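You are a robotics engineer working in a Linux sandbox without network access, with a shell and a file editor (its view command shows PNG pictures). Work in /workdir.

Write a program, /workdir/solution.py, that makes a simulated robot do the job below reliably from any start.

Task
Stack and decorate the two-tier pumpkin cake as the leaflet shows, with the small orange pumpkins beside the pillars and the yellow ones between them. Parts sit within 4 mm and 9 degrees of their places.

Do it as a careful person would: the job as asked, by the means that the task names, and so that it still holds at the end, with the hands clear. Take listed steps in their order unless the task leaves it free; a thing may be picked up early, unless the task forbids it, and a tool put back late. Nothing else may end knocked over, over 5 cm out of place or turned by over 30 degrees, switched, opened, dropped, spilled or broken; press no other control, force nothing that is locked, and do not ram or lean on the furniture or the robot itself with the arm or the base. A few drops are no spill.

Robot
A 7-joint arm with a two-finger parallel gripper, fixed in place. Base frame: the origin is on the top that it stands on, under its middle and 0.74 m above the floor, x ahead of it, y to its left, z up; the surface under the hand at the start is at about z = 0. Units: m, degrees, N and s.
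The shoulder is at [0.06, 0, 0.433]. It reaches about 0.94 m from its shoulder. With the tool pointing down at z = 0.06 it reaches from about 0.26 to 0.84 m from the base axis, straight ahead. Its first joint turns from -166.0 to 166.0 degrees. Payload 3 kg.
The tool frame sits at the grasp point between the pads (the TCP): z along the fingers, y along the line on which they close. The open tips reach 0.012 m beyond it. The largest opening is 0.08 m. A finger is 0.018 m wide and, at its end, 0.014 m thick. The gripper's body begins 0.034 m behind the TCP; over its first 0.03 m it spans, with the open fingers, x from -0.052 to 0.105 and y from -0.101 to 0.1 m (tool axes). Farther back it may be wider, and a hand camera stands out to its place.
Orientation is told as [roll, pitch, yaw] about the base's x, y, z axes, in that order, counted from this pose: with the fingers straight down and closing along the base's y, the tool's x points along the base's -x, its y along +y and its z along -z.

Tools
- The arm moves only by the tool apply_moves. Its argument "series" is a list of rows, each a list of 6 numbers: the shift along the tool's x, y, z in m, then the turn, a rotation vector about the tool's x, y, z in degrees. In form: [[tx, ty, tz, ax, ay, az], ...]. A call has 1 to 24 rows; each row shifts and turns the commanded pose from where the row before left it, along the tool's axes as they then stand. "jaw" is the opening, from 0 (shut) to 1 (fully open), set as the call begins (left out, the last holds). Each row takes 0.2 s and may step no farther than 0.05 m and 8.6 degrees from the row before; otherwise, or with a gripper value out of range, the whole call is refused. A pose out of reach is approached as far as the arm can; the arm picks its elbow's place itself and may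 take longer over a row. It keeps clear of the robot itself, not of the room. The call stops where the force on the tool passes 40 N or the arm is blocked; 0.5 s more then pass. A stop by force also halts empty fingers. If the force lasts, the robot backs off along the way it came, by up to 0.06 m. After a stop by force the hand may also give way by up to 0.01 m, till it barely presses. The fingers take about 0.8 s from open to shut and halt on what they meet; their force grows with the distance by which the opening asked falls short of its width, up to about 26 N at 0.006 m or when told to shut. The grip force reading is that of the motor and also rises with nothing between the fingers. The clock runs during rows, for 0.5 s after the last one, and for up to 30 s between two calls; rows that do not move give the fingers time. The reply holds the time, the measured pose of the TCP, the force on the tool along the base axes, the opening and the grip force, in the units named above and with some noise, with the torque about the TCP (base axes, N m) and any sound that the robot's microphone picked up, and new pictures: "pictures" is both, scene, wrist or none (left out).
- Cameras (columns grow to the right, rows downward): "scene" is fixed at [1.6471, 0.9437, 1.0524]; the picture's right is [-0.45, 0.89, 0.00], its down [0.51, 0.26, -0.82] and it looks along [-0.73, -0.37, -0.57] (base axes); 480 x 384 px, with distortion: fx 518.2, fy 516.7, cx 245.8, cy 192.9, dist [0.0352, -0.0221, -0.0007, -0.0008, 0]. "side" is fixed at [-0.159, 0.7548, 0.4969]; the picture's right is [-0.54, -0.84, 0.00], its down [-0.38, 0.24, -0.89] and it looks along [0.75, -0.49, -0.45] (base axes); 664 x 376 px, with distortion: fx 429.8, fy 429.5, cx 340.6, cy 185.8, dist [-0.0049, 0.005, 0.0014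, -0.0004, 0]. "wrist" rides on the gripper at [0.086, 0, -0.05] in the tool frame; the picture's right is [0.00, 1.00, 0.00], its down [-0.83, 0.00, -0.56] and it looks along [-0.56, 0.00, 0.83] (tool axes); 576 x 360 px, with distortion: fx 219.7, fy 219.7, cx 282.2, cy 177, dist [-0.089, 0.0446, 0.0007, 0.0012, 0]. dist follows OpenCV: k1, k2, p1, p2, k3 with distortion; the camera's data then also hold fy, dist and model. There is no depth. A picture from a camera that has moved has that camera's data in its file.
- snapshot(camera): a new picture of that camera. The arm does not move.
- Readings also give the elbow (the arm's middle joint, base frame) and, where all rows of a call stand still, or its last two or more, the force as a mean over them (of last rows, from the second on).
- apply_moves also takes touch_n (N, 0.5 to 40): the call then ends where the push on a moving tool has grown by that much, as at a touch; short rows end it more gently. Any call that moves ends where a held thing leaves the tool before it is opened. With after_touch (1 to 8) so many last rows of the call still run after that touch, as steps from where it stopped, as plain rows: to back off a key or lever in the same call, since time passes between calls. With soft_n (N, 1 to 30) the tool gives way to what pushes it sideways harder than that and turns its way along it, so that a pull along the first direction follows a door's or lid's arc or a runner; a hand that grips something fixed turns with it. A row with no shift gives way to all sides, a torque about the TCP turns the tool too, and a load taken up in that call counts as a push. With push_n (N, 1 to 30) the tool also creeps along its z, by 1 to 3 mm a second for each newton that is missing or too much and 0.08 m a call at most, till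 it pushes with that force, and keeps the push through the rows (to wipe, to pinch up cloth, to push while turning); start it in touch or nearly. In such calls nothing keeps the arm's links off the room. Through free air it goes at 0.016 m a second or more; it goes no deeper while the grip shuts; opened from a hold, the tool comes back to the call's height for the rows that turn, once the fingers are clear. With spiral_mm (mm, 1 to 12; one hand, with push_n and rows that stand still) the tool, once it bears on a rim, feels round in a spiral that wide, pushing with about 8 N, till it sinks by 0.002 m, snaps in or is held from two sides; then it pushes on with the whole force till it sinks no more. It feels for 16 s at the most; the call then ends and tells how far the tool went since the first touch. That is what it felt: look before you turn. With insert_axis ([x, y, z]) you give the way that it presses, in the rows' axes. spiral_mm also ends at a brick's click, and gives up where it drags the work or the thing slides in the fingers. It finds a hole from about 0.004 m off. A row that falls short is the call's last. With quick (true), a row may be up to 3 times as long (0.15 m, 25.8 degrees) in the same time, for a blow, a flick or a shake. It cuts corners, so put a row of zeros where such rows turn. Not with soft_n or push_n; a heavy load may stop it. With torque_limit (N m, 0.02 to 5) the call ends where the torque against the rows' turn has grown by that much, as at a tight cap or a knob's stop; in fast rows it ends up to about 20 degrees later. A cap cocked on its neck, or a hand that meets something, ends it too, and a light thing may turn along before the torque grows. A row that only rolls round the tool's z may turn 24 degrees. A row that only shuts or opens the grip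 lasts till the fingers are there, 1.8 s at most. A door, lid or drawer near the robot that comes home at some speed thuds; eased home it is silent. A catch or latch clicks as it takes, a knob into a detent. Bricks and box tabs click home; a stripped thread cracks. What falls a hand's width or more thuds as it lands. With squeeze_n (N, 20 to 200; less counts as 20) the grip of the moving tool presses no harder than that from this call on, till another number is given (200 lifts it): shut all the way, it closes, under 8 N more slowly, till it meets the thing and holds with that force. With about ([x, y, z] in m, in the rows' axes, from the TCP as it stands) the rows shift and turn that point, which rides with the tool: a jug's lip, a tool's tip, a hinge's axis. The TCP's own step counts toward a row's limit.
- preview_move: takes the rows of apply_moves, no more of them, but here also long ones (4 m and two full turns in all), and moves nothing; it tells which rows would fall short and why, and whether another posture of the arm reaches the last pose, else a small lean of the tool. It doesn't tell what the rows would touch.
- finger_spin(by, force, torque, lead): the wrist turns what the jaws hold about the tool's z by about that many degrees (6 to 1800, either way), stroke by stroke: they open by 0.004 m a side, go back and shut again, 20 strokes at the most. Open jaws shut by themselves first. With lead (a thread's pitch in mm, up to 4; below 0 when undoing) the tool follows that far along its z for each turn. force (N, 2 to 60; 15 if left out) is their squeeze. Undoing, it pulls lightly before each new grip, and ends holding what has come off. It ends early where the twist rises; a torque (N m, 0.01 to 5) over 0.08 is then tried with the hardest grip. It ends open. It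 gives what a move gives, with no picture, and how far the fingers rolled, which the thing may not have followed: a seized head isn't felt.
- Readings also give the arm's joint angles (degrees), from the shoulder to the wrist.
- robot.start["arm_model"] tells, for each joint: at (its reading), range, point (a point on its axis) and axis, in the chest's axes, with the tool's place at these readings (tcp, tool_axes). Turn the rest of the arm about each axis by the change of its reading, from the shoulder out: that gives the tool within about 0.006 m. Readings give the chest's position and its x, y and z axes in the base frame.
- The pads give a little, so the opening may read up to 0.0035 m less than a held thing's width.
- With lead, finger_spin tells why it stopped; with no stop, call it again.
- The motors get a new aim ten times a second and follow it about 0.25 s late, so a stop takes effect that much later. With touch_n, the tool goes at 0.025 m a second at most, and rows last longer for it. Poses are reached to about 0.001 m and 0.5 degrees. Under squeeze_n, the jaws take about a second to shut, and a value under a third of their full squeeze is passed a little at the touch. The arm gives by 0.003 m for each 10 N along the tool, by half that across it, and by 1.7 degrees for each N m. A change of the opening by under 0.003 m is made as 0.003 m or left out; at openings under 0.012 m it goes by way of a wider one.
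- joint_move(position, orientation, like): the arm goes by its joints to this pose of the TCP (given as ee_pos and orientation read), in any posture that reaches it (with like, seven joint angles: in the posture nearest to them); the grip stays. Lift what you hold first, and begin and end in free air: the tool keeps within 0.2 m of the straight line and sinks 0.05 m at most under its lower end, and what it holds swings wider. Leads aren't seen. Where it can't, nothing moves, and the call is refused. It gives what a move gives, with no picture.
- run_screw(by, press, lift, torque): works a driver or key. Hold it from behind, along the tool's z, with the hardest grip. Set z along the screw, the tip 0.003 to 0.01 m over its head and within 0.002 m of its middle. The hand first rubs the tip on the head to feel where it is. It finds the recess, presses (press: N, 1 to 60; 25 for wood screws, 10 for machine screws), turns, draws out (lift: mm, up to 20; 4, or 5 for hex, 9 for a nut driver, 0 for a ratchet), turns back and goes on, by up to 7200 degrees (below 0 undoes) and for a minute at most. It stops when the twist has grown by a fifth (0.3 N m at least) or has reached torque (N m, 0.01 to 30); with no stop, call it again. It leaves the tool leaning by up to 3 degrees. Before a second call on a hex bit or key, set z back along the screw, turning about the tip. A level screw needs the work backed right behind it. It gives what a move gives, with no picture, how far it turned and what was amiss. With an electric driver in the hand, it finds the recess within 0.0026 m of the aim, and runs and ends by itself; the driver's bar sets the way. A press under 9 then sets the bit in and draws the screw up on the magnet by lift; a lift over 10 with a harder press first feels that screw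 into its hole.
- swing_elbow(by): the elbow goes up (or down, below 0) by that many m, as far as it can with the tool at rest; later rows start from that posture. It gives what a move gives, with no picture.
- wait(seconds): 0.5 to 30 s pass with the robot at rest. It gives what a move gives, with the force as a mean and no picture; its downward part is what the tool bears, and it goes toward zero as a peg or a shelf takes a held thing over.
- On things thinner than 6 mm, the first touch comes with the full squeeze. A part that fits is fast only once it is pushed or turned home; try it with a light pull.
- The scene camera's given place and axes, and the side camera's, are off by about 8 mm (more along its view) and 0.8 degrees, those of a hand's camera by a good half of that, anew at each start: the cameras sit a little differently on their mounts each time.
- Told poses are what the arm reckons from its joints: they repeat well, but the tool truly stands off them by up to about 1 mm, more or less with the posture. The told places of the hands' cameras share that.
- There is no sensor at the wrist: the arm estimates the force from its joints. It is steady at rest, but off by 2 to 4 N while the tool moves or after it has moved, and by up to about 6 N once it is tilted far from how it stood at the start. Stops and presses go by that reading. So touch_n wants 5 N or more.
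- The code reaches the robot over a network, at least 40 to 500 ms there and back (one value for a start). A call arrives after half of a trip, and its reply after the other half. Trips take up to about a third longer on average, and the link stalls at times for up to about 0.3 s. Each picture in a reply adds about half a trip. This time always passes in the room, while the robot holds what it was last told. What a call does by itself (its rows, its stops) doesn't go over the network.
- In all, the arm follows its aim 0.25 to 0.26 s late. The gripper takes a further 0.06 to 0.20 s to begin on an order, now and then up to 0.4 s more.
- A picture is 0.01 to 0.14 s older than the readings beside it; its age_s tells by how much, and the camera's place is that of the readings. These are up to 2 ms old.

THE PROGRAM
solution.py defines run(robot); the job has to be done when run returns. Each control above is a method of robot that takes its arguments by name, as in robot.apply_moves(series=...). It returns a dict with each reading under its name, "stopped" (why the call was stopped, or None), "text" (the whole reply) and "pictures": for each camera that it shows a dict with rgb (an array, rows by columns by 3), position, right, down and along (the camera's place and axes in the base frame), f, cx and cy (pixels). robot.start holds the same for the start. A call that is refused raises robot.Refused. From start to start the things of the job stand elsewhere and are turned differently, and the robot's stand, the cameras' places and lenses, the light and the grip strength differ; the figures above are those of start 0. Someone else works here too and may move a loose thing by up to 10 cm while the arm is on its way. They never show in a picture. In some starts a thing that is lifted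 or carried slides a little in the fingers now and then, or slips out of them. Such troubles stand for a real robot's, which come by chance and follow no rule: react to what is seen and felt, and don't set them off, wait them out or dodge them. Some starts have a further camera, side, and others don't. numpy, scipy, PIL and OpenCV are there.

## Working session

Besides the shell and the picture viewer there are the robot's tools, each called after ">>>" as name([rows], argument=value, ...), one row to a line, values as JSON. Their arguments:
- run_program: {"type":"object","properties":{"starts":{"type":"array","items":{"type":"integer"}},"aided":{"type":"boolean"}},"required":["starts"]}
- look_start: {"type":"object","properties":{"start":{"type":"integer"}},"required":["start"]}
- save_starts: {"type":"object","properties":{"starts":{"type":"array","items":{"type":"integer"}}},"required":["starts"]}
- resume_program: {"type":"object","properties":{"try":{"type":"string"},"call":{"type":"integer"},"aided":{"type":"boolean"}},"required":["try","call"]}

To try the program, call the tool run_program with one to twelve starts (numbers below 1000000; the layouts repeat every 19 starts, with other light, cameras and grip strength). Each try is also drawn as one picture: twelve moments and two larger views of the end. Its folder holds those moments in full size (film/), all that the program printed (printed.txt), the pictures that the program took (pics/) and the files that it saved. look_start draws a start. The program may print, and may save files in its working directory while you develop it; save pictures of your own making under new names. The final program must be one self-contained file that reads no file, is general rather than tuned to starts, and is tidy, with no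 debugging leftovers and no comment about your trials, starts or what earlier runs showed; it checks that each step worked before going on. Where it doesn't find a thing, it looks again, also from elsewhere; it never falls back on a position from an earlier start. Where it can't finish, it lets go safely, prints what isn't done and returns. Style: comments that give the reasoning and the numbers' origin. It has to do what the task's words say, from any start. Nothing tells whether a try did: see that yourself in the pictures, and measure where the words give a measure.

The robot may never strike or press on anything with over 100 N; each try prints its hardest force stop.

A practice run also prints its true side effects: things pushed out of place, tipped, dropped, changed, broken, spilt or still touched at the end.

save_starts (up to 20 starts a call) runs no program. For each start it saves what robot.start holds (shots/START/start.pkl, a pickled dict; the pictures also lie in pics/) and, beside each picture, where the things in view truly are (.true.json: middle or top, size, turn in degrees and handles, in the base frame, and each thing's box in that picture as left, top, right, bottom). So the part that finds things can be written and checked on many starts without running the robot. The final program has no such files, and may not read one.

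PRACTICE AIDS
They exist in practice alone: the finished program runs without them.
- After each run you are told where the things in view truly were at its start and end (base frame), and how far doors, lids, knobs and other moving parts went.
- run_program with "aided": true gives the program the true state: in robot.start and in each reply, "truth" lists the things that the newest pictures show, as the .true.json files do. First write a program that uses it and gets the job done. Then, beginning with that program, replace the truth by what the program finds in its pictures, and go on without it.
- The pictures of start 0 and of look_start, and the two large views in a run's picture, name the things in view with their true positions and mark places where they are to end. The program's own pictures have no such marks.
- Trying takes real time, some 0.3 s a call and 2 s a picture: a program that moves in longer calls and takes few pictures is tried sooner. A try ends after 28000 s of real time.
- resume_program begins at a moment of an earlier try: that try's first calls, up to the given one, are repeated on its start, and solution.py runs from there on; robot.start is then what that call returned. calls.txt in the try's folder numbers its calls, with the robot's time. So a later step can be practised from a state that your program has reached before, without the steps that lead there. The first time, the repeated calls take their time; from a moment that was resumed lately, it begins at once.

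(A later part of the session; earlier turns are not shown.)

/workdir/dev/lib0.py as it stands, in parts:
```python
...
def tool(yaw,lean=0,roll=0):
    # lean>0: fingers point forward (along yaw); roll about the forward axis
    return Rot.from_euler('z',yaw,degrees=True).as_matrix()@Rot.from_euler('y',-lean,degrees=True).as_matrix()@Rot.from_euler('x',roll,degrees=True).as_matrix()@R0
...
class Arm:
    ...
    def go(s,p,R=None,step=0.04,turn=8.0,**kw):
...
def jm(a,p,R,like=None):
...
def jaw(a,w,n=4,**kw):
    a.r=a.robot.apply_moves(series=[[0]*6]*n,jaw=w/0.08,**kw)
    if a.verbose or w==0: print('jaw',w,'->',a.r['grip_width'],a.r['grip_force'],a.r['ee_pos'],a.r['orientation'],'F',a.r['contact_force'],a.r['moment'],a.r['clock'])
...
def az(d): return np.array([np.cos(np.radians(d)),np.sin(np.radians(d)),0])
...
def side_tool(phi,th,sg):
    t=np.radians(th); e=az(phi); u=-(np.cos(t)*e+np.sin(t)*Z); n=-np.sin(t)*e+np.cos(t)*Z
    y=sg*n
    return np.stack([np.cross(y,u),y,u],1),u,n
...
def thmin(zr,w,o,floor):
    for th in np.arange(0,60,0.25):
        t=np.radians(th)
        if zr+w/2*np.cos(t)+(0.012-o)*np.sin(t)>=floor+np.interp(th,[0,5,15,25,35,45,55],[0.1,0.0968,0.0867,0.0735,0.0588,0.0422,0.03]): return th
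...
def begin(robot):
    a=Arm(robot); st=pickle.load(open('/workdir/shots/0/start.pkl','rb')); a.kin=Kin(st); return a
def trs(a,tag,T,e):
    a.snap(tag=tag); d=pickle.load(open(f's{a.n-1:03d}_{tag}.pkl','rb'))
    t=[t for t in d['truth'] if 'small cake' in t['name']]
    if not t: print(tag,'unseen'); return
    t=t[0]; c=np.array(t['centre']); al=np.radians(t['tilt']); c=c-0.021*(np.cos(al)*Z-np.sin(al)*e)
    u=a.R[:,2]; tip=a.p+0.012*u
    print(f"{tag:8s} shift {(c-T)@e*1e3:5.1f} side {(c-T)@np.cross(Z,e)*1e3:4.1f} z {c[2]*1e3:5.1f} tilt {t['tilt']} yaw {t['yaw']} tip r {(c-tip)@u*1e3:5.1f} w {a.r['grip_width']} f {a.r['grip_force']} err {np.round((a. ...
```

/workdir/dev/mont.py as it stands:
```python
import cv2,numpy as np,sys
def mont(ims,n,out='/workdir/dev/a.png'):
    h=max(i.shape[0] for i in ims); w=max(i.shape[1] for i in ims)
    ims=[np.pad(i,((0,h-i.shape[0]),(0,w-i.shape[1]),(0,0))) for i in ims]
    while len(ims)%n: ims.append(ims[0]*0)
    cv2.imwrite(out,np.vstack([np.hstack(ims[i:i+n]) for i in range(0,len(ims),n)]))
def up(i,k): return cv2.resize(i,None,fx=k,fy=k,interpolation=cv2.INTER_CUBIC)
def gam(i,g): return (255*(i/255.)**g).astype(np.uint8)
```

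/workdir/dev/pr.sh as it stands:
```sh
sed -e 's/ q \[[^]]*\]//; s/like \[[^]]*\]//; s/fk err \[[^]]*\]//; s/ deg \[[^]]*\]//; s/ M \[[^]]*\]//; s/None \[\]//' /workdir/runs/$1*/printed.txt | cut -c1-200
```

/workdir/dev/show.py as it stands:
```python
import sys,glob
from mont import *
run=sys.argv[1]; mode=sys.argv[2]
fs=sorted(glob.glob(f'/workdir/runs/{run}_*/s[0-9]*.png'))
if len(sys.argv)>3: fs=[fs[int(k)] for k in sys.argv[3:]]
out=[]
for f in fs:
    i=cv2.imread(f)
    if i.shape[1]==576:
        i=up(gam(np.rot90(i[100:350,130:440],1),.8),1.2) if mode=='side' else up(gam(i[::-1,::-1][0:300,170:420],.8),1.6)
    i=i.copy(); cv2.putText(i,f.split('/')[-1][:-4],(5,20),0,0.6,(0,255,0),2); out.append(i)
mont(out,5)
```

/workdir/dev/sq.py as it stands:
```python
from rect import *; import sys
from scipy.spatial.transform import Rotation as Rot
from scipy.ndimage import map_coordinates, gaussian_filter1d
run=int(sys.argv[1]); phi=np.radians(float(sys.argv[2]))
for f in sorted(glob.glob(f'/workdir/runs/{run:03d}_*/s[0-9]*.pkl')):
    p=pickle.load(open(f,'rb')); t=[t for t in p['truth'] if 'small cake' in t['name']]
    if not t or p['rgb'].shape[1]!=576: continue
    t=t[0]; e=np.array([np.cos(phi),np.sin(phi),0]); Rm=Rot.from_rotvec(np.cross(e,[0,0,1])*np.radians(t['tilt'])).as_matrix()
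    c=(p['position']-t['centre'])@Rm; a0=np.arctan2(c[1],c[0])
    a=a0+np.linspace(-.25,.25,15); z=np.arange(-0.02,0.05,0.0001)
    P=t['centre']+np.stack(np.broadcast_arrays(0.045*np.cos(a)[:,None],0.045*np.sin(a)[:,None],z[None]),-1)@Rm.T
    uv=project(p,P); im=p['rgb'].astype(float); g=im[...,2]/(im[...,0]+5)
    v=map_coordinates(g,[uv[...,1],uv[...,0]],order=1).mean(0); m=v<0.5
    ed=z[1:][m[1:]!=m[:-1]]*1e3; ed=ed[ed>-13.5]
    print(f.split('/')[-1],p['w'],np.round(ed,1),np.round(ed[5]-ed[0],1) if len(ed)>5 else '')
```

View /workdir/dev/a.png

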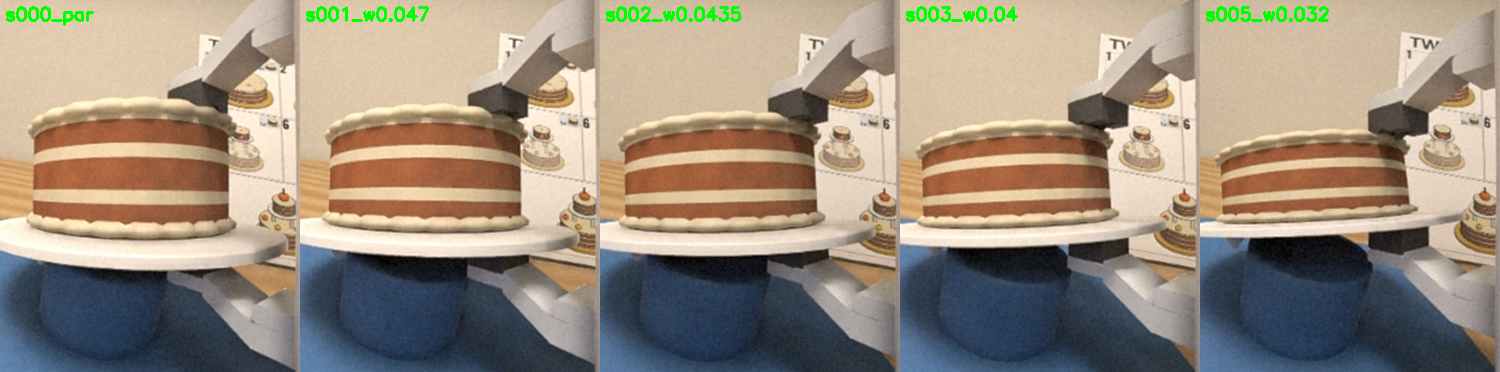

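```bash
cd /workdir/dev; for r in 18 19 20 21 22; do echo == $r; python sq.py $r 151; done; for r in 012 013 014 015 016 017; do echo "=== $r"; bash pr.sh $r | grep TRUTH | cut -c1-110; done
```

```text
== 18
s000_pre.pkl 0.0126 [-9.6 -3.4  1.4 12.6 17.4 25.8] 35.4
s001_s0.pkl 0.0126 [-11.   -4.8  -0.   11.3  16.1  24.5] 35.5
s002_s11.pkl 0.0126 [-10.6  -4.3   0.5  11.8  16.6  25.1] 35.7
s003_a3.5.pkl 0.0126 [-9.7 -3.5  1.3 12.5 17.2 25.6] 35.3
s004_a7.pkl 0.0126 [-9.8 -3.7  1.1 12.2 16.9 25.3] 35.1
s005_shut.pkl 0.0079 [-9.8 -4.4 -0.1  9.8 14.1 21.6] 31.4
s006_a12.pkl 0.0061 [-10.7  -6.2  -2.6   5.8   9.5  15.9] 26.6
s007_a17.pkl 0.004 [-10.2  -6.2  -2.9   4.6   7.9  13.6] 23.8
s008_a24.pkl 0.0018 [-9.3 -6.1 -3.3  2.8  5.6 10.3] 19.6
s009_lift.pkl 0.0022 [-9.7 -6.5 -3.7  2.5  5.3 10.2] 19.9
s010_level.pkl 0.0022 [-8.8 -5.6 -2.8  3.5  6.2 11.2] 20.0
s011_later.pkl 0.0022 [-8.8 -5.7 -2.8  3.4  6.1 11.1] 19.9
== 19
s000_pre.pkl 0.0126 [-10.2  -3.9   0.9  12.1  16.9  25.4] 35.6
s001_s11.pkl 0.0126 [-10.6  -4.4   0.4  11.6  16.4  24.9] 35.5
s002_a7.pkl 0.0126 [-9.4 -3.3  1.5 12.7 17.4 25.8] 35.2
s003_shut.pkl 0.0072 [-11.3  -5.8  -1.5   8.6  13.   20.6] 31.9
s004_w1.pkl 0.0072 [-11.6  -6.1  -1.8   8.2  12.5  20.1] 31.7
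s005_w2.pkl 0.0072 [-11.6  -6.1  -1.8   8.1  12.5  20. ] 31.6
s006_w4.pkl 0.0072 [-11.2  -5.8  -1.4   8.5  12.9  20.4] 31.6
s007_w10.pkl 0.0068 [-10.   -4.6  -0.2   9.7  14.   21.5] 31.5
== 20
s000_held.pkl 0.0068 [-10.1  -4.7  -0.3   9.6  13.9  21.5] 31.6
s001_open.pkl 0.0119 [-10.4  -4.3   0.4  11.4  16.2  24.5] 34.9
s002_open.pkl 0.0119 [-10.3  -4.2   0.5  11.5  16.2  24.6] 34.9
== 21
s000_held.pkl 0.0061 [-10.6  -6.1  -2.5   6.    9.6  16.1] 26.7
s001_open.pkl 0.0122 [-9.7 -4.1  0.3 10.6 15.  22.7] 32.4
s002_open.pkl 0.0122 [-9.7 -4.2  0.3 10.5 14.9 22.7] 32.4
== 22
s000_held.pkl 0.004 [-10.2  -6.2  -2.9   4.6   7.9  13.7] 23.9
s001_open.pkl 0.0122 [-10.   -4.9  -0.9   8.4  12.5  19.7] 29.7
s002_open.pkl 0.0122 [-10.   -5.   -1.    8.3  12.5  19.6] 29.6
=== 012
=== 013
   TRUTH pre [([0.757, 0.209, 0.073], -177.0, 0, [0.04, 0.106])]
   TRUTH in [([0.757, 0.209, 0.073], -177.0, 0, [0.04, 0.106])]
   TRUTH a4 [([0.757, 0.209, 0.073], -177.0, 0, [0.04, 0.106])]
   TRUTH a8_t9_w0.08 [([0.757, 0.209, 0.073], -177.0, 0, [0.04, 0.106])]
   TRUTH a8_t9_w0.072 [([0.757, 0.209, 0.073], -177.0, 0, [0.04, 0.106])]
   TRUTH a8_t9_w0.064 [([0.757, 0.209, 0.073], -177.0, 0, [0.04, 0.106])]
   TRUTH a8_t11.0_w0.056 [([0.757, 0.209, 0.073], -177.0, 0, [0.04, 0.106])]
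   TRUTH a8_t15.75_w0.048 [([0.757, 0.209, 0.073], -177.0, 0, [0.04, 0.106])]
   TRUTH a8_t19.75_w0.04 [([0.757, 0.209, 0.073], -177.0, 0, [0.04, 0.106])]
   TRUTH a8.5_t21.25_w0.032 [([0.757, 0.209, 0.073], -177.0, 0, [0.04, 0.106])]
   TRUTH a9_t23.75_w0.024 [([0.757, 0.209, 0.073], -177.0, 0, [0.04, 0.106])]
   TRUTH a9.5_t26.0_w0.016 [([0.757, 0.209, 0.073], -177.0, 0, [0.04, 0.106])]
   TRUTH shut [([0.757, 0.209, 0.073], -177.0, 0, [0.04, 0.106])]
   TRUTH a16 [([0.757, 0.209, 0.073], -177.0, 0, [0.04, 0.106])]
   TRUTH a20 [([0.757, 0.209, 0.073], -177.0, 0, [0.04, 0.106])]
   TRUTH lift [([0.757, 0.209, 0.073], -177.0, 0, [0.04, 0.106])]
   TRUTH level [([0.757, 0.209, 0.073], -177.0, 0, [0.04, 0.106])]
   TRUTH later [([0.757, 0.209, 0.073], -177.0, 0, [0.04, 0.106])]
=== 014
   TRUTH in [([0.757, 0.208, 0.073], -177.0, 0, [0.04, 0.106])] w 0.0796 0.0 F [0.7, -3.8, -0.8] [0.05, 0.01, 
   TRUTH a2_t21.25 [([0.759, 0.208, 0.074], -177.0, 2, [0.038, 0.109])] w 0.0799 0.5 F [0.8, -5.4, -3.0] [0.08
   TRUTH a4_t18.0 [([0.76, 0.207, 0.075], -177.0, 4, [0.036, 0.114])] w 0.0799 0.3 F [0.9, -5.2, -3.7] [0.16, 
   TRUTH a6_t15.0 [([0.761, 0.206, 0.075], -177.0, 5, [0.034, 0.117])] w 0.0799 0.6 F [2.4, -4.4, -2.1] [0.08,
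   TRUTH a8_t10.75 [([0.763, 0.204, 0.076], -177.0, 8, [0.031, 0.121])] w 0.0799 0.7 F [1.6, -4.9, -2.8] [0.13
   TRUTH a10_t11 [([0.765, 0.204, 0.077], -177.0, 10, [0.028, 0.126])] w 0.0799 0.4 F [1.4, -4.6, -3.1] [0.07,
   TRUTH a11_t12_w0.074 [([0.765, 0.203, 0.077], -176.0, 11, [0.027, 0.127])] w 0.0738 0.4 F [0.9, -4.8, -2.1]
   TRUTH a11_t12_w0.068 [([0.766, 0.203, 0.077], -176.0, 11, [0.027, 0.127])] w 0.068 0.1 F [1.0, -4.5, -2.0] 
   TRUTH a11_t15.25_w0.062 [([0.766, 0.202, 0.077], -177.0, 10, [0.027, 0.127])] w 0.0619 0.1 F [0.0, -4.9, -2
   TRUTH a11_t17.75_w0.056 [([0.767, 0.201, 0.076], -177.0, 10, [0.027, 0.126])] w 0.0562 0.8 F [0.5, -4.8, -2
   TRUTH a11_t20.25_w0.05 [([0.768, 0.201, 0.076], -177.0, 10, [0.027, 0.125])] w 0.0504 0.7 F [0.5, -3.1, -0.
   TRUTH a11_t22.75_w0.044 [([0.769, 0.2, 0.076], -177.0, 9, [0.028, 0.124])] w 0.0446 0.1 F [1.2, -3.1, -1.1]
   TRUTH a11_t25.0_w0.038 [([0.769, 0.2, 0.076], -177.0, 9, [0.028, 0.123])] w 0.0385 0.5 F [0.2, -3.6, -0.5] 
   TRUTH a11_t27.25_w0.032 [([0.769, 0.2, 0.075], -177.0, 8, [0.029, 0.122])] w 0.0328 0.6 F [1.6, -4.0, 0.1] 
   TRUTH a11_t29.25_w0.026 [([0.769, 0.199, 0.075], -176.0, 8, [0.029, 0.121])] w 0.0266 0.4 F [0.8, -3.7, -1.
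   TRUTH a11_t31.0_w0.02 [([0.77, 0.199, 0.075], -177.0, 8, [0.029, 0.121])] w 0.0205 0.6 F [0.6, -3.3, -2.1] 
   TRUTH a11_t33.0_w0.014 [([0.77, 0.199, 0.075], -177.0, 8, [0.029, 0.121])] w 0.0144 0.0 F [-0.3, -3.5, -0.1
   TRUTH shut [([0.771, 0.194, 0.074], 172.0, 12, [0.022, 0.126])] w 0.0 18.3 F [-0.9, -0.3, 2.0] [0.12, 0.06,
   TRUTH a16 [([0.771, 0.194, 0.075], 172.0, 12, [0.024, 0.127])] w 0.0 17.8 F [1.2, -4.0, -1.6] [-0.07, 0.01,
   TRUTH a22 [([0.771, 0.194, 0.075], 172.0, 12, [0.024, 0.127])] w 0.0 17.7 F [0.0, -4.4, -1.7] [0.04, -0.08,
   TRUTH lift [([0.771, 0.194, 0.075], 172.0, 12, [0.024, 0.127])] w 0.0 17.6 F [0.6, -4.9, -2.2] [0.06, -0.09
   TRUTH level [([0.771, 0.194, 0.075], 172.0, 12, [0.024, 0.127])] w 0.0 17.5 F [1.4, -5.1, -4.0] [-0.19, -0.
   TRUTH later [([0.771, 0.194, 0.075], 172.0, 12, [0.024, 0.127])] w 0.0 18.1 F [1.4, -5.0, -4.0] [-0.2, -0.3
=== 015
   TRUTH in [([0.757, 0.209, 0.073], -177.0, 0, [0.04, 0.106])] w 0.0796 0.0 F [1.3, -2.4, -0.7] [0.0, 0.24, 0
   TRUTH a2_t22.0 [([0.76, 0.207, 0.074], -177.0, 2, [0.038, 0.109])] w 0.0799 0.5 F [0.7, -4.6, -2.9] [-0.02,
   TRUTH w [([0.759, 0.207, 0.074], -177.0, 2, [0.038, 0.109])] w 0.0799 0.5 F [0.7, -4.6, -2.9] [-0.02, -0.02
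   TRUTH a5_t17.0 [([0.762, 0.206, 0.075], -177.0, 5, [0.034, 0.116])] w 0.0799 0.4 F [1.1, -4.7, -2.6] [-0.02
   TRUTH w [([0.762, 0.205, 0.075], -177.0, 5, [0.034, 0.116])] w 0.0799 0.4 F [1.1, -4.7, -2.6] [-0.02, -0.09
   TRUTH a8_t11.25 [([0.764, 0.204, 0.076], -177.0, 8, [0.03, 0.122])] w 0.0799 0.5 F [0.7, -4.1, -4.0] [-0.1,
   TRUTH w [([0.764, 0.203, 0.076], -177.0, 8, [0.03, 0.122])] w 0.0799 0.5 F [0.7, -4.1, -4.0] [-0.1, -0.28, 
   TRUTH a11_t12 [([0.766, 0.203, 0.077], -177.0, 11, [0.027, 0.128])] w 0.0799 0.4 F [-0.1, -4.0, -3.5] [-0.1
   TRUTH w [([0.766, 0.202, 0.077], -177.0, 11, [0.027, 0.128])] w 0.0799 0.4 F [-0.1, -4.0, -3.5] [-0.11, -0.
=== 016
   TRUTH in [([0.757, 0.209, 0.073], -177.0, 0, [0.04, 0.106])] w 0.0796 0.2 F [1.1, -1.8, -1.0] [-0.06, 0.27,
   TRUTH up [([0.758, 0.208, 0.074], -177.0, 2, [0.038, 0.11])] w 0.0799 0.5 F [1.5, -4.0, -2.9] [-0.01, 0.1, 
   TRUTH s0 [([0.757, 0.209, 0.074], -177.0, 2, [0.038, 0.109])] w 0.0799 0.5 F [2.1, -5.1, -2.3] [0.25, -0.02
   TRUTH s0.005 [([0.757, 0.209, 0.073], -177.0, 0, [0.04, 0.106])] w 0.0799 0.3 F [2.5, -4.4, -1.9] [0.3, -0.
   TRUTH s0.01 [([0.757, 0.209, 0.073], -177.0, 0, [0.04, 0.106])] w 0.0796 0.1 F [1.0, -3.8, -2.4] [0.18, -0.
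   TRUTH s0.015 [([0.757, 0.209, 0.073], -177.0, 0, [0.04, 0.106])] w 0.0796 0.1 F [1.0, -3.8, -2.1] [0.22, 0.
=== 017
   TRUTH in [([0.757, 0.209, 0.073], -177.0, 0, [0.04, 0.106])] w 0.0796 0.2 F [1.1, -1.9, -1.4] [-0.09, 0.24,
   TRUTH a2 [([0.758, 0.208, 0.074], -176.0, 2, [0.038, 0.11])] w 0.0799 1.0 F [0.0, -4.3, -3.0] [0.09, -0.11,
   TRUTH a5 [([0.759, 0.206, 0.075], -176.0, 5, [0.034, 0.117])] w 0.0799 0.4 F [0.5, -5.3, -2.8] [0.09, -0.14
   TRUTH a8 [([0.761, 0.205, 0.077], -176.0, 8, [0.031, 0.123])] w 0.0799 0.3 F [0.5, -4.4, -4.0] [0.0, -0.18,
   TRUTH a11 [([0.763, 0.203, 0.078], -176.0, 11, [0.027, 0.129])] w 0.0799 0.3 F [1.6, -5.0, -2.8] [-0.02, -0
   TRUTH a13 [([0.764, 0.202, 0.079], -176.0, 13, [0.024, 0.133])] w 0.0799 0.4 F [1.3, -5.4, -3.2] [0.06, -0.
   TRUTH a15 [([0.764, 0.202, 0.079], -175.0, 15, [0.022, 0.136])] w 0.0799 0.4 F [1.1, -5.2, -3.1] [0.05, -0.
   TRUTH a17 [([0.767, 0.2, 0.079], -175.0, 17, [0.019, 0.139])] w 0.0799 0.0 F [1.1, -5.0, -3.3] [0.03, -0.2,
   TRUTH a19 [([0.769, 0.198, 0.079], -175.0, 19, [0.016, 0.142])] w 0.0799 0.3 F [0.2, -4.8, -2.4] [0.17, -0.
   TRUTH a21 [([0.805, 0.17, 0.062], -174.0, 27, [-0.009, 0.133])] w 0.0796 0.0 F [0.6, -3.9, -1.0] [0.14, -0.
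   TRUTH a23 [([0.805, 0.17, 0.062], -174.0, 27, [-0.009, 0.133])] w 0.0796 0.0 F [0.8, -3.4, -2.1] [0.13, -0.
   TRUTH a25 [([0.805, 0.17, 0.062], -174.0, 27, [-0.009, 0.133])] w 0.0796 0.0 F [-0.3, -3.8, -2.4] [0.02, -0
```

```bash
cd /workdir; cat dev/lib0.py > solution.py; cat >> solution.py <<'E'
def run(robot):
    a=begin(robot)
    T=np.array([0.757,0.209,0]); phi=129; sg=1; e=az(phi); C=T
    def pose(al,th,w,o,drop=0):
        R,u,n=side_tool(phi,th,sg); al=np.radians(al); L=0.098
        rim=C+(-0.03+L*np.cos(al))*e+(0.052+L*np.sin(al)-drop)*Z
        return rim+w/2*n-(0.012-o)*u,R
    jaw(a,0.08); a.go(a.p+0.1*Z)
    o=0.014
    p,R=pose(0,27,0.08,o,drop=0.002); u=R[:,2]
    jm(a,p-0.02*u+0.12*Z,R,like=np.array([31,50,0,88,-86,56,-129.]))
    a.go(p-0.02*u+0.02*Z,R,step=0.02); a.go(p-0.02*u,R,step=0.004); a.go(p,R,step=0.004); trs(a,'in',C,e)
    for al,th,w in ((14.5,15,0.048),(15,19.5,0.036),(22,23,0.004)):
        a.go(*pose(al,th,w,o),step=0.003,turn=2); trs(a,f'p{w}',C,e)
        jaw(a,w if w>0.01 else 0,1); trs(a,f'w{w}',C,e)
    p,R=a.cmd
    a.go(p+0.03*Z,R,step=0.005,turn=2); trs(a,'lift30',C,e)
    a.go(p+0.12*Z,side_tool(phi,0,sg)[0],step=0.006,turn=2); a.r=robot.wait(seconds=1); trs(a,'level',C,e)
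    a.r=robot.wait(seconds=20); trs(a,'later',C,e)
E
```

```text
(no output)
```

>>> resume_program(try="006_start0", call=149, aided=true)

```text
start 0: the program ran to its end; ended at 217 s after 26 calls; force stops 0; side effects: cake upper broken; picture: runs/030_start0/film.png
truly, at the start (base frame, m): cake pillar middle [0.684, 0.355, 0.07], turned -177.0 degrees; cake pillar middle [0.749, 0.358, 0.07], turned -177.0 degrees; cake pillar middle [0.814, 0.362, 0.07], turned -177.0 degrees; small sugar pumpkin middle [0.262, 0.37, 0.036], turned -178.0 degrees; small sugar pumpkin middle [0.198, 0.368, 0.036], turned -178.0 degrees; small sugar pumpkin middle [0.2, 0.303, 0.036], turned -178.0 degrees; small sugar pumpkin middle [0.265, 0.305, 0.036], turned -178.0 degrees; small sugar pumpkin middle [0.133, 0.365, 0.036], turned -178.0 degrees; small sugar pumpkin middle [0.135, 0.3, 0.036], turned -178.0 degrees; small cake tier middle [0.757, 0.209, 0.073], turned -177.0 degrees; large sugar pumpkin middle [0.244, 0.21, 0.041], turned -178.0 degrees; cinnamon stick middle [0.159, 0.206, 0.032], turned -178.0 degrees; cake leaflet middle [0.465, -0.025, 0.133], turned 180.0 degrees; large cake tier middle [0.465, 0.255, 0.039], turned -180.0 degrees
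truly, at the end (base frame, m): cake pillar middle [0.504, 0.278, 0.07], turned -177.0 degrees; cake pillar middle [0.464, 0.21, 0.07], turned -177.0 degrees; cake pillar middle [0.426, 0.277, 0.07], turned -175.0 degrees; small sugar pumpkin middle [0.262, 0.37, 0.036], turned -178.0 degrees; small sugar pumpkin middle [0.198, 0.368, 0.036], turned -178.0 degrees; small sugar pumpkin middle [0.2, 0.303, 0.036], turned -178.0 degrees; small sugar pumpkin middle [0.265, 0.305, 0.036], turned -178.0 degrees; small sugar pumpkin middle [0.133, 0.365, 0.036], turned -178.0 degrees; small sugar pumpkin middle [0.135, 0.3, 0.036], turned -178.0 degrees; small cake tier middle [0.805, 0.164, 0.055], turned -172.0 degrees; large sugar pumpkin middle [0.244, 0.21, 0.041], turned -178.0 degrees; cinnamon stick middle [0.159, 0.206, 0.032], turned -178.0 degrees; tier board middle [0.755, 0.243, 0.026], turned -177.0 degrees; large cake tier middle [0.465, 0.255, 0.039], turned 180.0 degrees; cake leaflet middle [0.465, -0.025, 0.133], turned 180.0 degrees
jm [0.7155 0.2602 0.2138] err [ 0.1 -0.1  0.3] deg [0.  0.  0.1] like [  32.   48.    2.   89.  -76.   69. -137.] q [32.5, 47.4, 1.9, 89.6, -75.4, 68.1, -137.1] fk err [ 0.4 -0.2  0.5] F [-0.4, -5.2, -0.6] t 174.4 None
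in       shift   0.0 side  0.0 z  52.0 tilt 0 yaw -177.0 tip r  45.2 w 0.0796 f 0.0 err [ 0.2 -0.  -0.6] []
p0.048   shift  -1.8 side  0.3 z  55.1 tilt 5 yaw -177.0 tip r  56.6 w 0.0799 f 0.2 err [-0.1  0.6  0.4] []
w0.048   shift  -4.1 side -0.3 z  58.6 tilt 14 yaw -176.0 tip r  57.7 w 0.0479 f 0.3 err [-0.1  0.3  0.1] []
p0.036   shift  -5.2 side -0.3 z  57.4 tilt 11 yaw -176.0 tip r  58.4 w 0.0479 f 0.5 err [-0.3  0.1 -1. ] []
w0.036   shift  -6.0 side  0.2 z  58.7 tilt 15 yaw -175.0 tip r  58.7 w 0.036 f 0.4 err [-0.1 -0.1 -0.1] []
p0.004   shift  -6.3 side -0.4 z  57.5 tilt 12 yaw -176.0 tip r  60.2 w 0.036 f 0.4 err [0.1 0.1 0.2] []
jaw 0 -> 0.0025 25.8 [0.7205, 0.2542, 0.0901] [67.0, -0.2, -141.0] F [1.5, -4.6, -0.6] [0.11, 0.04, 0.22] 189.5
w0.004   shift -10.2 side -0.5 z  59.7 tilt 23 yaw -174.0 tip r  62.8 w 0.0025 f 25.8 err [ 0.2 -0.1  0.3] []
lift30   shift   1.2 side  0.1 z  72.4 tilt 42 yaw -169.0 tip r  59.0 w 0.0025 f 26.3 err [-0.4 -0.3 -0.2] []
go [0.7203 0.2543 0.2098] err mm [  0.6   0.3 -49. ] deg [10.2  7.9 -0.2] F [1.1, -5.5, -2.0] M [-0.12, -0.15, 0.1] w 0.0 20.4 q [  40   60   -5   82  -80   76 -130] t 193.9 stopped in row 7: the held thing left the tool; the commanded pose is now the measured one []
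level    shift -55.6 side -9.0 z  36.3 tilt 27 yaw -172.0 tip r 126.7 w 0.0 f 20.3 err [ 0.   0.  -0.1] []
later    shift -55.6 side -9.0 z  36.3 tilt 27 yaw -172.0 tip r 126.7 w 0.0 f 19.9 err [ 0.   0.  -0.1] []
```

```bash
cd /workdir; cd dev; python sq.py 30 129; python show.py 030 side
```

```text
s000_in.pkl 0.0796 [-7.4 -1.2  3.5 14.6 19.3 27.6] 35.0
s001_p0.048.pkl 0.0799 [-7.3 -1.   3.8 15.1 19.9 28.4] 35.7
s002_w0.048.pkl 0.0479 [-6.4 -0.2  4.7 15.9 20.8 29.3] 35.7
s003_p0.036.pkl 0.0479 [-7.9 -1.7  3.2 14.5 19.3 27.9] 35.8
s004_w0.036.pkl 0.036 [-8.1 -1.9  2.9 14.2 19.1 27.6] 35.7
s005_p0.004.pkl 0.036 [-8.7 -2.6  2.2 13.4 18.3 26.7] 35.4
s006_w0.004.pkl 0.0025 [-11.2  -7.5  -4.4   2.5   5.7  10.9] 22.1
s007_lift30.pkl 0.0025 [-5.4 -0.8  1.6  5. ] 
s008_level.pkl 0.0 [-10.2  -7.   -4.1   1.9   4.8   9.4  21.9] 19.6
s009_later.pkl 0.0 [-10.2  -7.   -4.1   1.9   4.7   9.4  21.9] 19.6
```

View /workdir/dev/a.png

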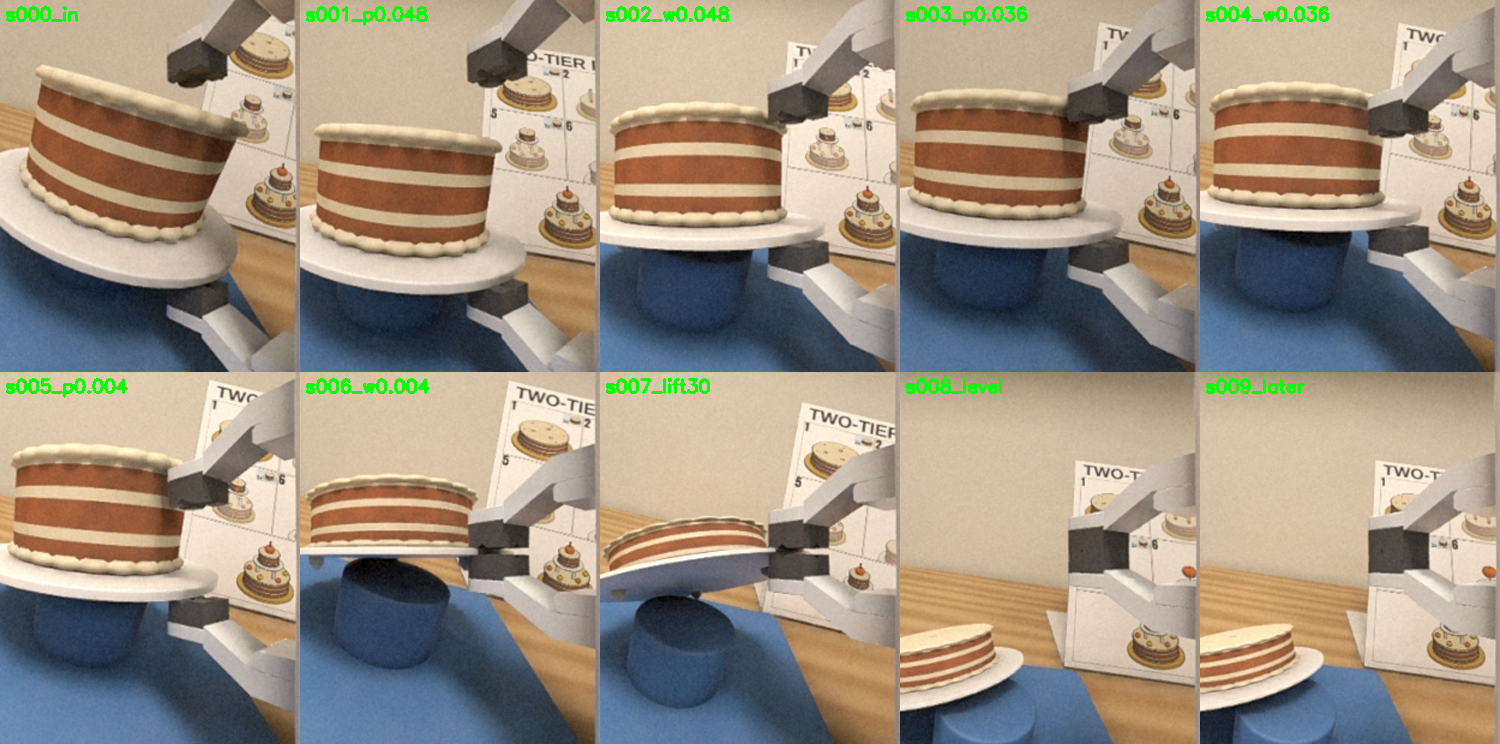

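```bash
cd /workdir; cat >> dev/lib0.py <<'E'
def preshift(a,T,yaw,S):
    g=az(yaw); R=tool(yaw,0); z=0.076*Z
    jaw(a,0.08); a.go(a.p+0.1*Z)
    jm(a,T-0.04*g+z+0.12*Z,R)
    a.go(T-0.04*g+z+0.04*Z,R,step=0.02); a.go(T-0.04*g+z,R,step=0.008)
    a.go(T+(S-0.0325)*g+z,R,step=0.003); a.go(T-0.035*g+z,R); a.go(T-0.035*g+z+0.12*Z,R)
    return T+S*g
E
cat dev/lib0.py > solution.py; cat >> solution.py <<'E'
def run(robot):
    a=begin(robot)
    T=np.array([0.757,0.209,0]); phi=131; sg=1; e=az(phi)
    C=preshift(a,T,150,0.022); sh=(C-T)@e
    def pose(al,th,w,d,slip=0,drop=0):
        R,u,n=side_tool(phi,th,sg); al=np.radians(al); L=0.098+sh-d-slip
        rim=C+(-0.03-sh+L*np.cos(al))*e+(0.052+L*np.sin(al)-drop)*Z
        return rim+w/2*n+0.005*u,R
    d=0.003
    p,R=pose(0,28,0.08,d,drop=0.002); u=R[:,2]
    jm(a,p-0.022*u+0.12*Z,R,like=np.array([31,50,0,88,-86,56,-129.]))
    a.go(p-0.022*u+0.02*Z,R,step=0.02); a.go(p-0.022*u,R,step=0.004); a.go(p,R,step=0.004); trs(a,'in',C,e)
    for al,th,w,s in ((14,13.5,0.048,0.003),(15,17.5,0.034,0.0045),(20,23.5,0.005,0.007)):
        a.go(*pose(al,th,w,d,s),step=0.003,turn=2); trs(a,f'p{w}',C,e)
        jaw(a,w,1); trs(a,f'w{w}',C,e)
    p,R=a.cmd
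    a.go(p+0.03*Z,side_tool(phi,10,sg)[0],step=0.015,turn=7); trs(a,'lift30',C,e)
    a.go(p+0.12*Z,side_tool(phi,0,sg)[0],step=0.006,turn=2); a.r=robot.wait(seconds=1); trs(a,'level',C,e)
    a.r=robot.wait(seconds=20); trs(a,'later',C,e)
E
```

```text
(no output)
```

>>> resume_program(try="006_start0", call=149, aided=true)

```text
start 0: the program ran to its end; ended at 230 s after 32 calls; force stops 0; side effects: none; picture: runs/031_start0/film.png
truly, at the start (base frame, m): cake pillar middle [0.684, 0.355, 0.07], turned -177.0 degrees; cake pillar middle [0.749, 0.358, 0.07], turned -177.0 degrees; cake pillar middle [0.814, 0.362, 0.07], turned -177.0 degrees; small sugar pumpkin middle [0.262, 0.37, 0.036], turned -178.0 degrees; small sugar pumpkin middle [0.198, 0.368, 0.036], turned -178.0 degrees; small sugar pumpkin middle [0.2, 0.303, 0.036], turned -178.0 degrees; small sugar pumpkin middle [0.265, 0.305, 0.036], turned -178.0 degrees; small sugar pumpkin middle [0.133, 0.365, 0.036], turned -178.0 degrees; small sugar pumpkin middle [0.135, 0.3, 0.036], turned -178.0 degrees; small cake tier middle [0.757, 0.209, 0.073], turned -177.0 degrees; large sugar pumpkin middle [0.244, 0.21, 0.041], turned -178.0 degrees; cinnamon stick middle [0.159, 0.206, 0.032], turned -178.0 degrees; cake leaflet middle [0.465, -0.025, 0.133], turned 180.0 degrees; large cake tier middle [0.465, 0.255, 0.039], turned -180.0 degrees
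truly, at the end (base frame, m): cake pillar middle [0.504, 0.278, 0.07], turned -177.0 degrees; cake pillar middle [0.464, 0.21, 0.07], turned -177.0 degrees; cake pillar middle [0.426, 0.277, 0.07], turned -175.0 degrees; small sugar pumpkin middle [0.262, 0.37, 0.036], turned -178.0 degrees; small sugar pumpkin middle [0.198, 0.368, 0.036], turned -178.0 degrees; small sugar pumpkin middle [0.2, 0.303, 0.036], turned -178.0 degrees; small sugar pumpkin middle [0.265, 0.305, 0.036], turned -178.0 degrees; small sugar pumpkin middle [0.133, 0.365, 0.036], turned -178.0 degrees; small sugar pumpkin middle [0.135, 0.3, 0.036], turned -178.0 degrees; small cake tier middle [0.767, 0.118, 0.052], turned 145.0 degrees; large sugar pumpkin middle [0.244, 0.21, 0.041], turned -178.0 degrees; cinnamon stick middle [0.159, 0.206, 0.032], turned -178.0 degrees; tier board middle [0.755, 0.243, 0.026], turned -177.0 degrees; large cake tier middle [0.465, 0.255, 0.039], turned 180.0 degrees; cake leaflet middle [0.465, -0.025, 0.133], turned 180.0 degrees
jm [0.7916 0.189  0.196 ] err [ 0.3  0.5 -0.2] deg [ 0.1 -0.1 -0.1] like [  14.   54.    0.   70.   -0.   56. -136.] q [13.7, 54.1, 1.2, 70.3, -1.0, 55.6, -134.9] fk err [-0.3  0.3 -0. ] F [0.1, 0.7, 1.3] t 174.9 None
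jm [0.6978 0.2662 0.2133] err [-0.2  0.5 -0.1] deg [-0.1  0.  -0.1] like [  33.   45.    2.   94.  -76.   67. -136.] q [33.6, 44.9, 1.8, 93.8, -75.7, 66.6, -135.9] fk err [-0.1  0.4  0.6] F [2.1, -4.5, -0.8] t 185.9 None
in       shift  -0.8 side  0.6 z  52.0 tilt 0 yaw -175.0 tip r  39.3 w 0.0796 f 0.1 err [ 0.5 -0.9 -0.1] []
p0.048   shift  -3.6 side  1.0 z  57.1 tilt 6 yaw -175.0 tip r  48.2 w 0.0799 f 0.4 err [ 0.5 -0.4  0.1] []
w0.048   shift  -5.7 side  1.3 z  63.6 tilt 14 yaw -175.0 tip r  48.6 w 0.0482 f 0.8 err [ 0.5 -0.4 -0.4] []
p0.034   shift -10.7 side  2.5 z  59.5 tilt 12 yaw -176.0 tip r  53.5 w 0.0479 f 0.6 err [ 0.3 -0.  -0.1] []
w0.034   shift -12.5 side  2.3 z  61.7 tilt 15 yaw -176.0 tip r  54.3 w 0.0342 f 0.7 err [ 0.3 -0.2 -0.4] []
p0.005   shift -15.7 side  2.8 z  59.5 tilt 12 yaw -176.0 tip r  55.9 w 0.0342 f 0.8 err [ 0.6 -0.1 -0.2] []
w0.005   shift -23.6 side  4.2 z  62.3 tilt 20 yaw -176.0 tip r  61.6 w 0.005 f 1.1 err [ 0.9 -0.6  0.1] []
lift30   shift -84.4 side 45.9 z  33.7 tilt 23 yaw 151.0 tip r 130.8 w 0.0043 f 0.1 err [ 0.3 -0.3  0.4] []
level    shift -88.2 side 45.0 z  32.5 tilt 22 yaw 145.0 tip r 121.9 w 0.0043 f 0.0 err [ 0.2 -0.8  0.1] []
later    shift -88.2 side 45.0 z  32.5 tilt 22 yaw 145.0 tip r 121.8 w 0.0043 f 0.1 err [ 0.3 -0.8  0.2] []
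```

```bash
cd /workdir; cd dev; python sq.py 31 131; python show.py 031 side
```

```text
s000_in.pkl 0.0796 [-7.5 -1.4  3.3 14.4 19.1 27.4] 34.9
s001_p0.048.pkl 0.0799 [-6.1  0.1  5.  16.2 21.  29.4] 35.5
s002_w0.048.pkl 0.0482 [-5.8  0.3  5.1 16.3 21.  29.4] 35.2
s003_p0.034.pkl 0.0479 [-6.1  0.1  4.9 16.2 21.  29.5] 35.6
s004_w0.034.pkl 0.0342 [-5.6  0.6  5.5 16.6 21.4 29.8] 35.4
s005_p0.005.pkl 0.0342 [-7.2 -1.   3.8 15.  19.8 28.2] 35.4
s006_w0.005.pkl 0.005 [-7.8 -1.8  3.1 14.  18.8 26.9] 34.7
s007_lift30.pkl 0.0043 [-4.7  1.6  7.1 18.7 24.1 32.5] 37.2
s008_level.pkl 0.0043 [-3.2  3.5  8.6 20.4 25.6 34.4 48.6] 37.6
s009_later.pkl 0.0043 [-3.2  3.5  8.7 20.4 25.6 34.4 48.6] 37.6
```

View /workdir/dev/a.png

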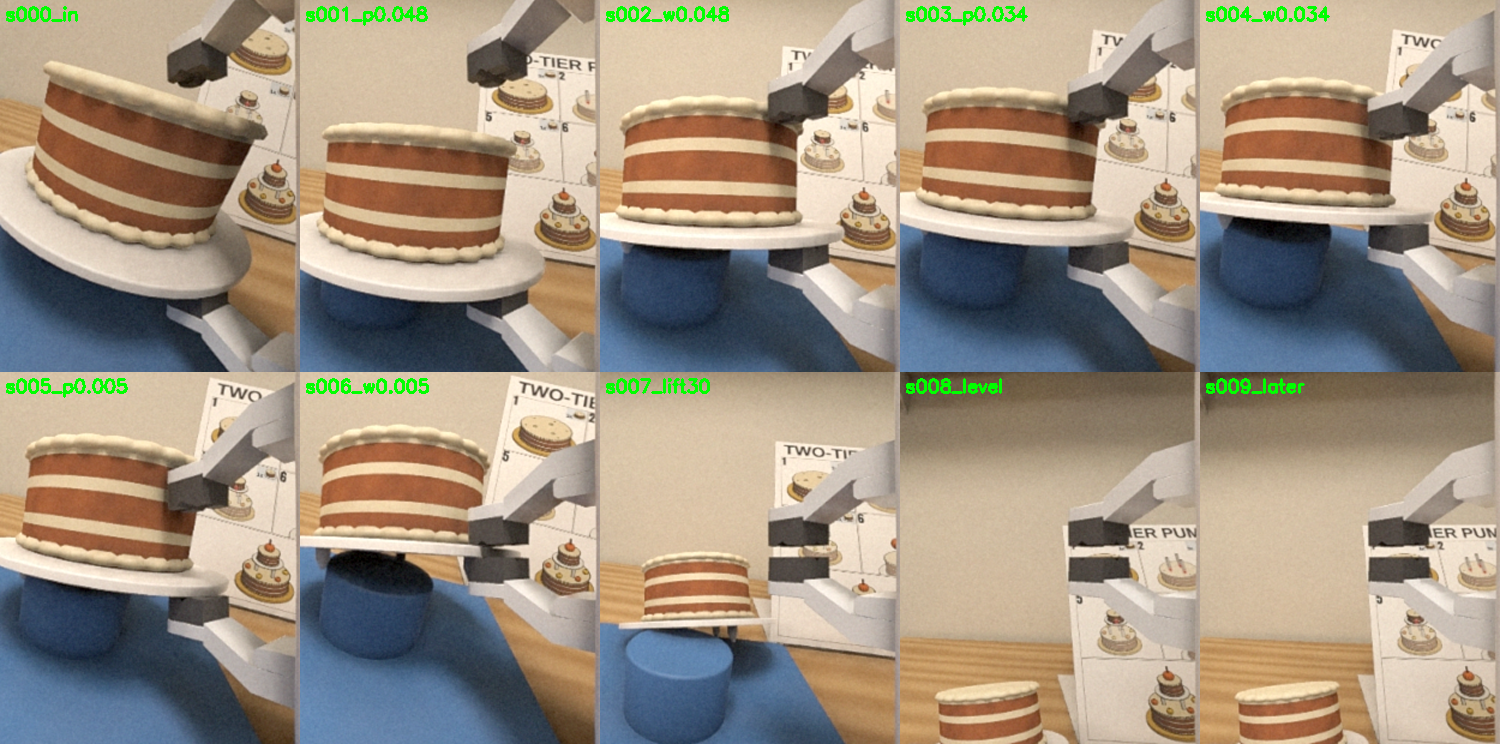

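```bash
cd /workdir; tail -25 runs/018*/calls.txt | head -14; cat dev/lib0.py > solution.py; cat >> solution.py <<'E'
def run(robot):
    a=begin(robot)
    T=np.array([0.757,0.209,0]); phi=151; sg=1; e=az(phi); floor=0.0135; C=T
    def pose(al,s,w,o,th=None):
        al=np.radians(al); L=0.098-s
        rim=T+(-0.03+L*np.cos(al))*e+(0.052+L*np.sin(al))*Z
        th=th or thmin(rim[2],w,o,floor); print('   th',th)
        R,u,n=side_tool(phi,th,sg)
        return rim+w/2*n-(0.012-o)*u,R
    trs(a,'a7',C,e)
    jaw(a,0.004,1); trs(a,'g',C,e)
    for al,w,th in ((12,0.008,None),(17,0.006,None),(21,0.005,None),(24,0.004,24),(27,0.004,21),(31,0.005,18)):
        a.go(*pose(al,0.008,w,0.011,th),step=0.002,turn=1); trs(a,f'a{al}',C,e)
    p,R=a.cmd
    a.go(p+0.02*Z,side_tool(phi,5,sg)[0],step=0.005,turn=2); trs(a,'lift',C,e)
    a.go(p+0.1*Z,side_tool(phi,0,sg)[0],step=0.006,turn=2); a.r=robot.wait(seconds=1); trs(a,'level',C,e)
E
```

```text
153 176.7 s apply_moves
154 176.9 s snapshot
155 178.9 s apply_moves
156 179.1 s snapshot
157 181.1 s apply_moves
158 181.3 s snapshot
159 183.1 s apply_moves
160 183.3 s snapshot
161 185.1 s apply_moves
162 185.2 s snapshot
163 187.0 s apply_moves
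164 187.2 s snapshot
165 188.8 s apply_moves
166 189.0 s snapshot
```

>>> resume_program(try="018_start0", call=161, aided=true)

```text
start 0: the program ran to its end; ended at 206 s after 20 calls; force stops 1, the hardest at 40 N; side effects: cake upper broken; cake upper is still touched; picture: runs/032_start0/film.png
truly, at the start (base frame, m): cake pillar middle [0.684, 0.355, 0.07], turned -177.0 degrees; cake pillar middle [0.749, 0.358, 0.07], turned -177.0 degrees; cake pillar middle [0.814, 0.362, 0.07], turned -177.0 degrees; small sugar pumpkin middle [0.262, 0.37, 0.036], turned -178.0 degrees; small sugar pumpkin middle [0.198, 0.368, 0.036], turned -178.0 degrees; small sugar pumpkin middle [0.2, 0.303, 0.036], turned -178.0 degrees; small sugar pumpkin middle [0.265, 0.305, 0.036], turned -178.0 degrees; small sugar pumpkin middle [0.133, 0.365, 0.036], turned -178.0 degrees; small sugar pumpkin middle [0.135, 0.3, 0.036], turned -178.0 degrees; small cake tier middle [0.757, 0.209, 0.073], turned -177.0 degrees; large sugar pumpkin middle [0.244, 0.21, 0.041], turned -178.0 degrees; cinnamon stick middle [0.159, 0.206, 0.032], turned -178.0 degrees; cake leaflet middle [0.465, -0.025, 0.133], turned 180.0 degrees; large cake tier middle [0.465, 0.255, 0.039], turned -180.0 degrees
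truly, at the end (base frame, m): cake pillar middle [0.504, 0.278, 0.07], turned -177.0 degrees; cake pillar middle [0.466, 0.21, 0.07], turned -175.0 degrees; cake pillar middle [0.427, 0.278, 0.07], turned -173.0 degrees; small sugar pumpkin middle [0.262, 0.37, 0.036], turned -178.0 degrees; small sugar pumpkin middle [0.198, 0.368, 0.036], turned -178.0 degrees; small sugar pumpkin middle [0.2, 0.303, 0.036], turned -178.0 degrees; small sugar pumpkin middle [0.265, 0.305, 0.036], turned -178.0 degrees; small sugar pumpkin middle [0.133, 0.365, 0.036], turned -178.0 degrees; small sugar pumpkin middle [0.135, 0.3, 0.036], turned -178.0 degrees; small cake tier middle [0.778, 0.197, 0.214], turned -177.0 degrees; large sugar pumpkin middle [0.244, 0.21, 0.041], turned -178.0 degrees; cinnamon stick middle [0.159, 0.206, 0.032], turned -178.0 degrees; tier board middle [0.756, 0.243, 0.026], turned -177.0 degrees; large cake tier middle [0.465, 0.255, 0.039], turned -180.0 degrees; cake leaflet middle [0.465, -0.025, 0.133], turned 180.0 degrees
a7       shift -13.2 side  0.2 z  54.2 tilt 8 yaw -177.0 tip r  49.9 w 0.0126 f 0.0 err [0. 0. 0.] []
g        shift -14.6 side  0.6 z  55.2 tilt 8 yaw -178.0 tip r  50.9 w 0.0086 f 20.4 err [0.8 0.  1.2] []
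   th 33.5
a12      shift -10.2 side  0.3 z  56.3 tilt 10 yaw -177.0 tip r  53.2 w 0.0072 f 14.7 err [ 0.9 -0.2 -0.3] []
   th 29.0
a17      shift -11.7 side  0.6 z  57.8 tilt 16 yaw -176.0 tip r  57.5 w 0.0058 f 5.4 err [ 0.9 -0.1 -0.1] []
   th 25.25
go [0.7099 0.2351 0.0869] err mm [ 0.3  0.2 -0.8] deg [-0.1 -0.1 -0.3] F [1.4, -4.9, -1.4] M [0.05, -0.17, 0.06] w 0.0043 1.4 q [  35   56   -7   95 -102   49 -119] t 192.8 stopped in row 4: the held thing left the tool; the commanded pose is now the measured one []
a21      shift -12.2 side  0.5 z  58.4 tilt 21 yaw -176.0 tip r  59.4 w 0.0043 f 1.4 err [0. 0. 0.] []
   th 24
a24      shift -11.2 side  0.5 z  57.8 tilt 24 yaw -175.0 tip r  58.6 w 0.0018 f 25.4 err [ 0.4 -0.3 -1. ] []
   th 21
a27      shift -13.4 side  0.4 z  62.8 tilt 24 yaw -175.0 tip r  59.2 w 0.0022 f 26.2 err [-0.2  0.3 -0.8] []
   th 18
a31      shift -17.5 side -0.2 z  72.4 tilt 21 yaw -175.0 tip r  58.2 w 0.0022 f 26.1 err [ 0.4  0.3 -0.6] []
lift     shift -22.1 side -0.2 z 107.2 tilt 8 yaw -177.0 tip r  58.5 w 0.0022 f 26.2 err [-0.   0.3 -0.7] []
level    shift -23.1 side  0.3 z 193.0 tilt 3 yaw -177.0 tip r  58.5 w 0.0022 f 26.3 err [ 0.2  0.4 -0.4] []
```

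```bash
cd /workdir; cd dev; python sq.py 32 151; python show.py 032 side
```

```text
s000_a7.pkl 0.0126 [-10.   -3.9   0.9  12.   16.7  25.1] 35.1
s001_g.pkl 0.0086 [-10.   -4.3   0.2  10.6  15.1  22.9] 32.9
s002_a12.pkl 0.0072 [-9.5 -4.1  0.2 10.2 14.5 22. ] 31.5
s003_a17.pkl 0.0058 [-8.7 -3.   1.6 12.1 16.7 24.5] 33.2
s004_a21.pkl 0.0043 [-7.9 -3.1  0.9  9.8 13.8 20.5] 28.4
s005_a24.pkl 0.0018 [-9.7 -6.7 -3.9  1.8  4.5  8.9] 18.6
s006_a27.pkl 0.0022 [-9.9 -6.7 -3.9  2.2  5.   9.5] 19.4
s007_a31.pkl 0.0022 [-10.1  -6.8  -4.1   2.    4.8   9.5] 19.6
s008_lift.pkl 0.0022 [-9.4 -6.3 -3.4  2.7  5.5 10.3] 19.7
s009_level.pkl 0.0022 [-8.7 -5.6 -2.8  3.4  6.1 10.9] 19.6
```

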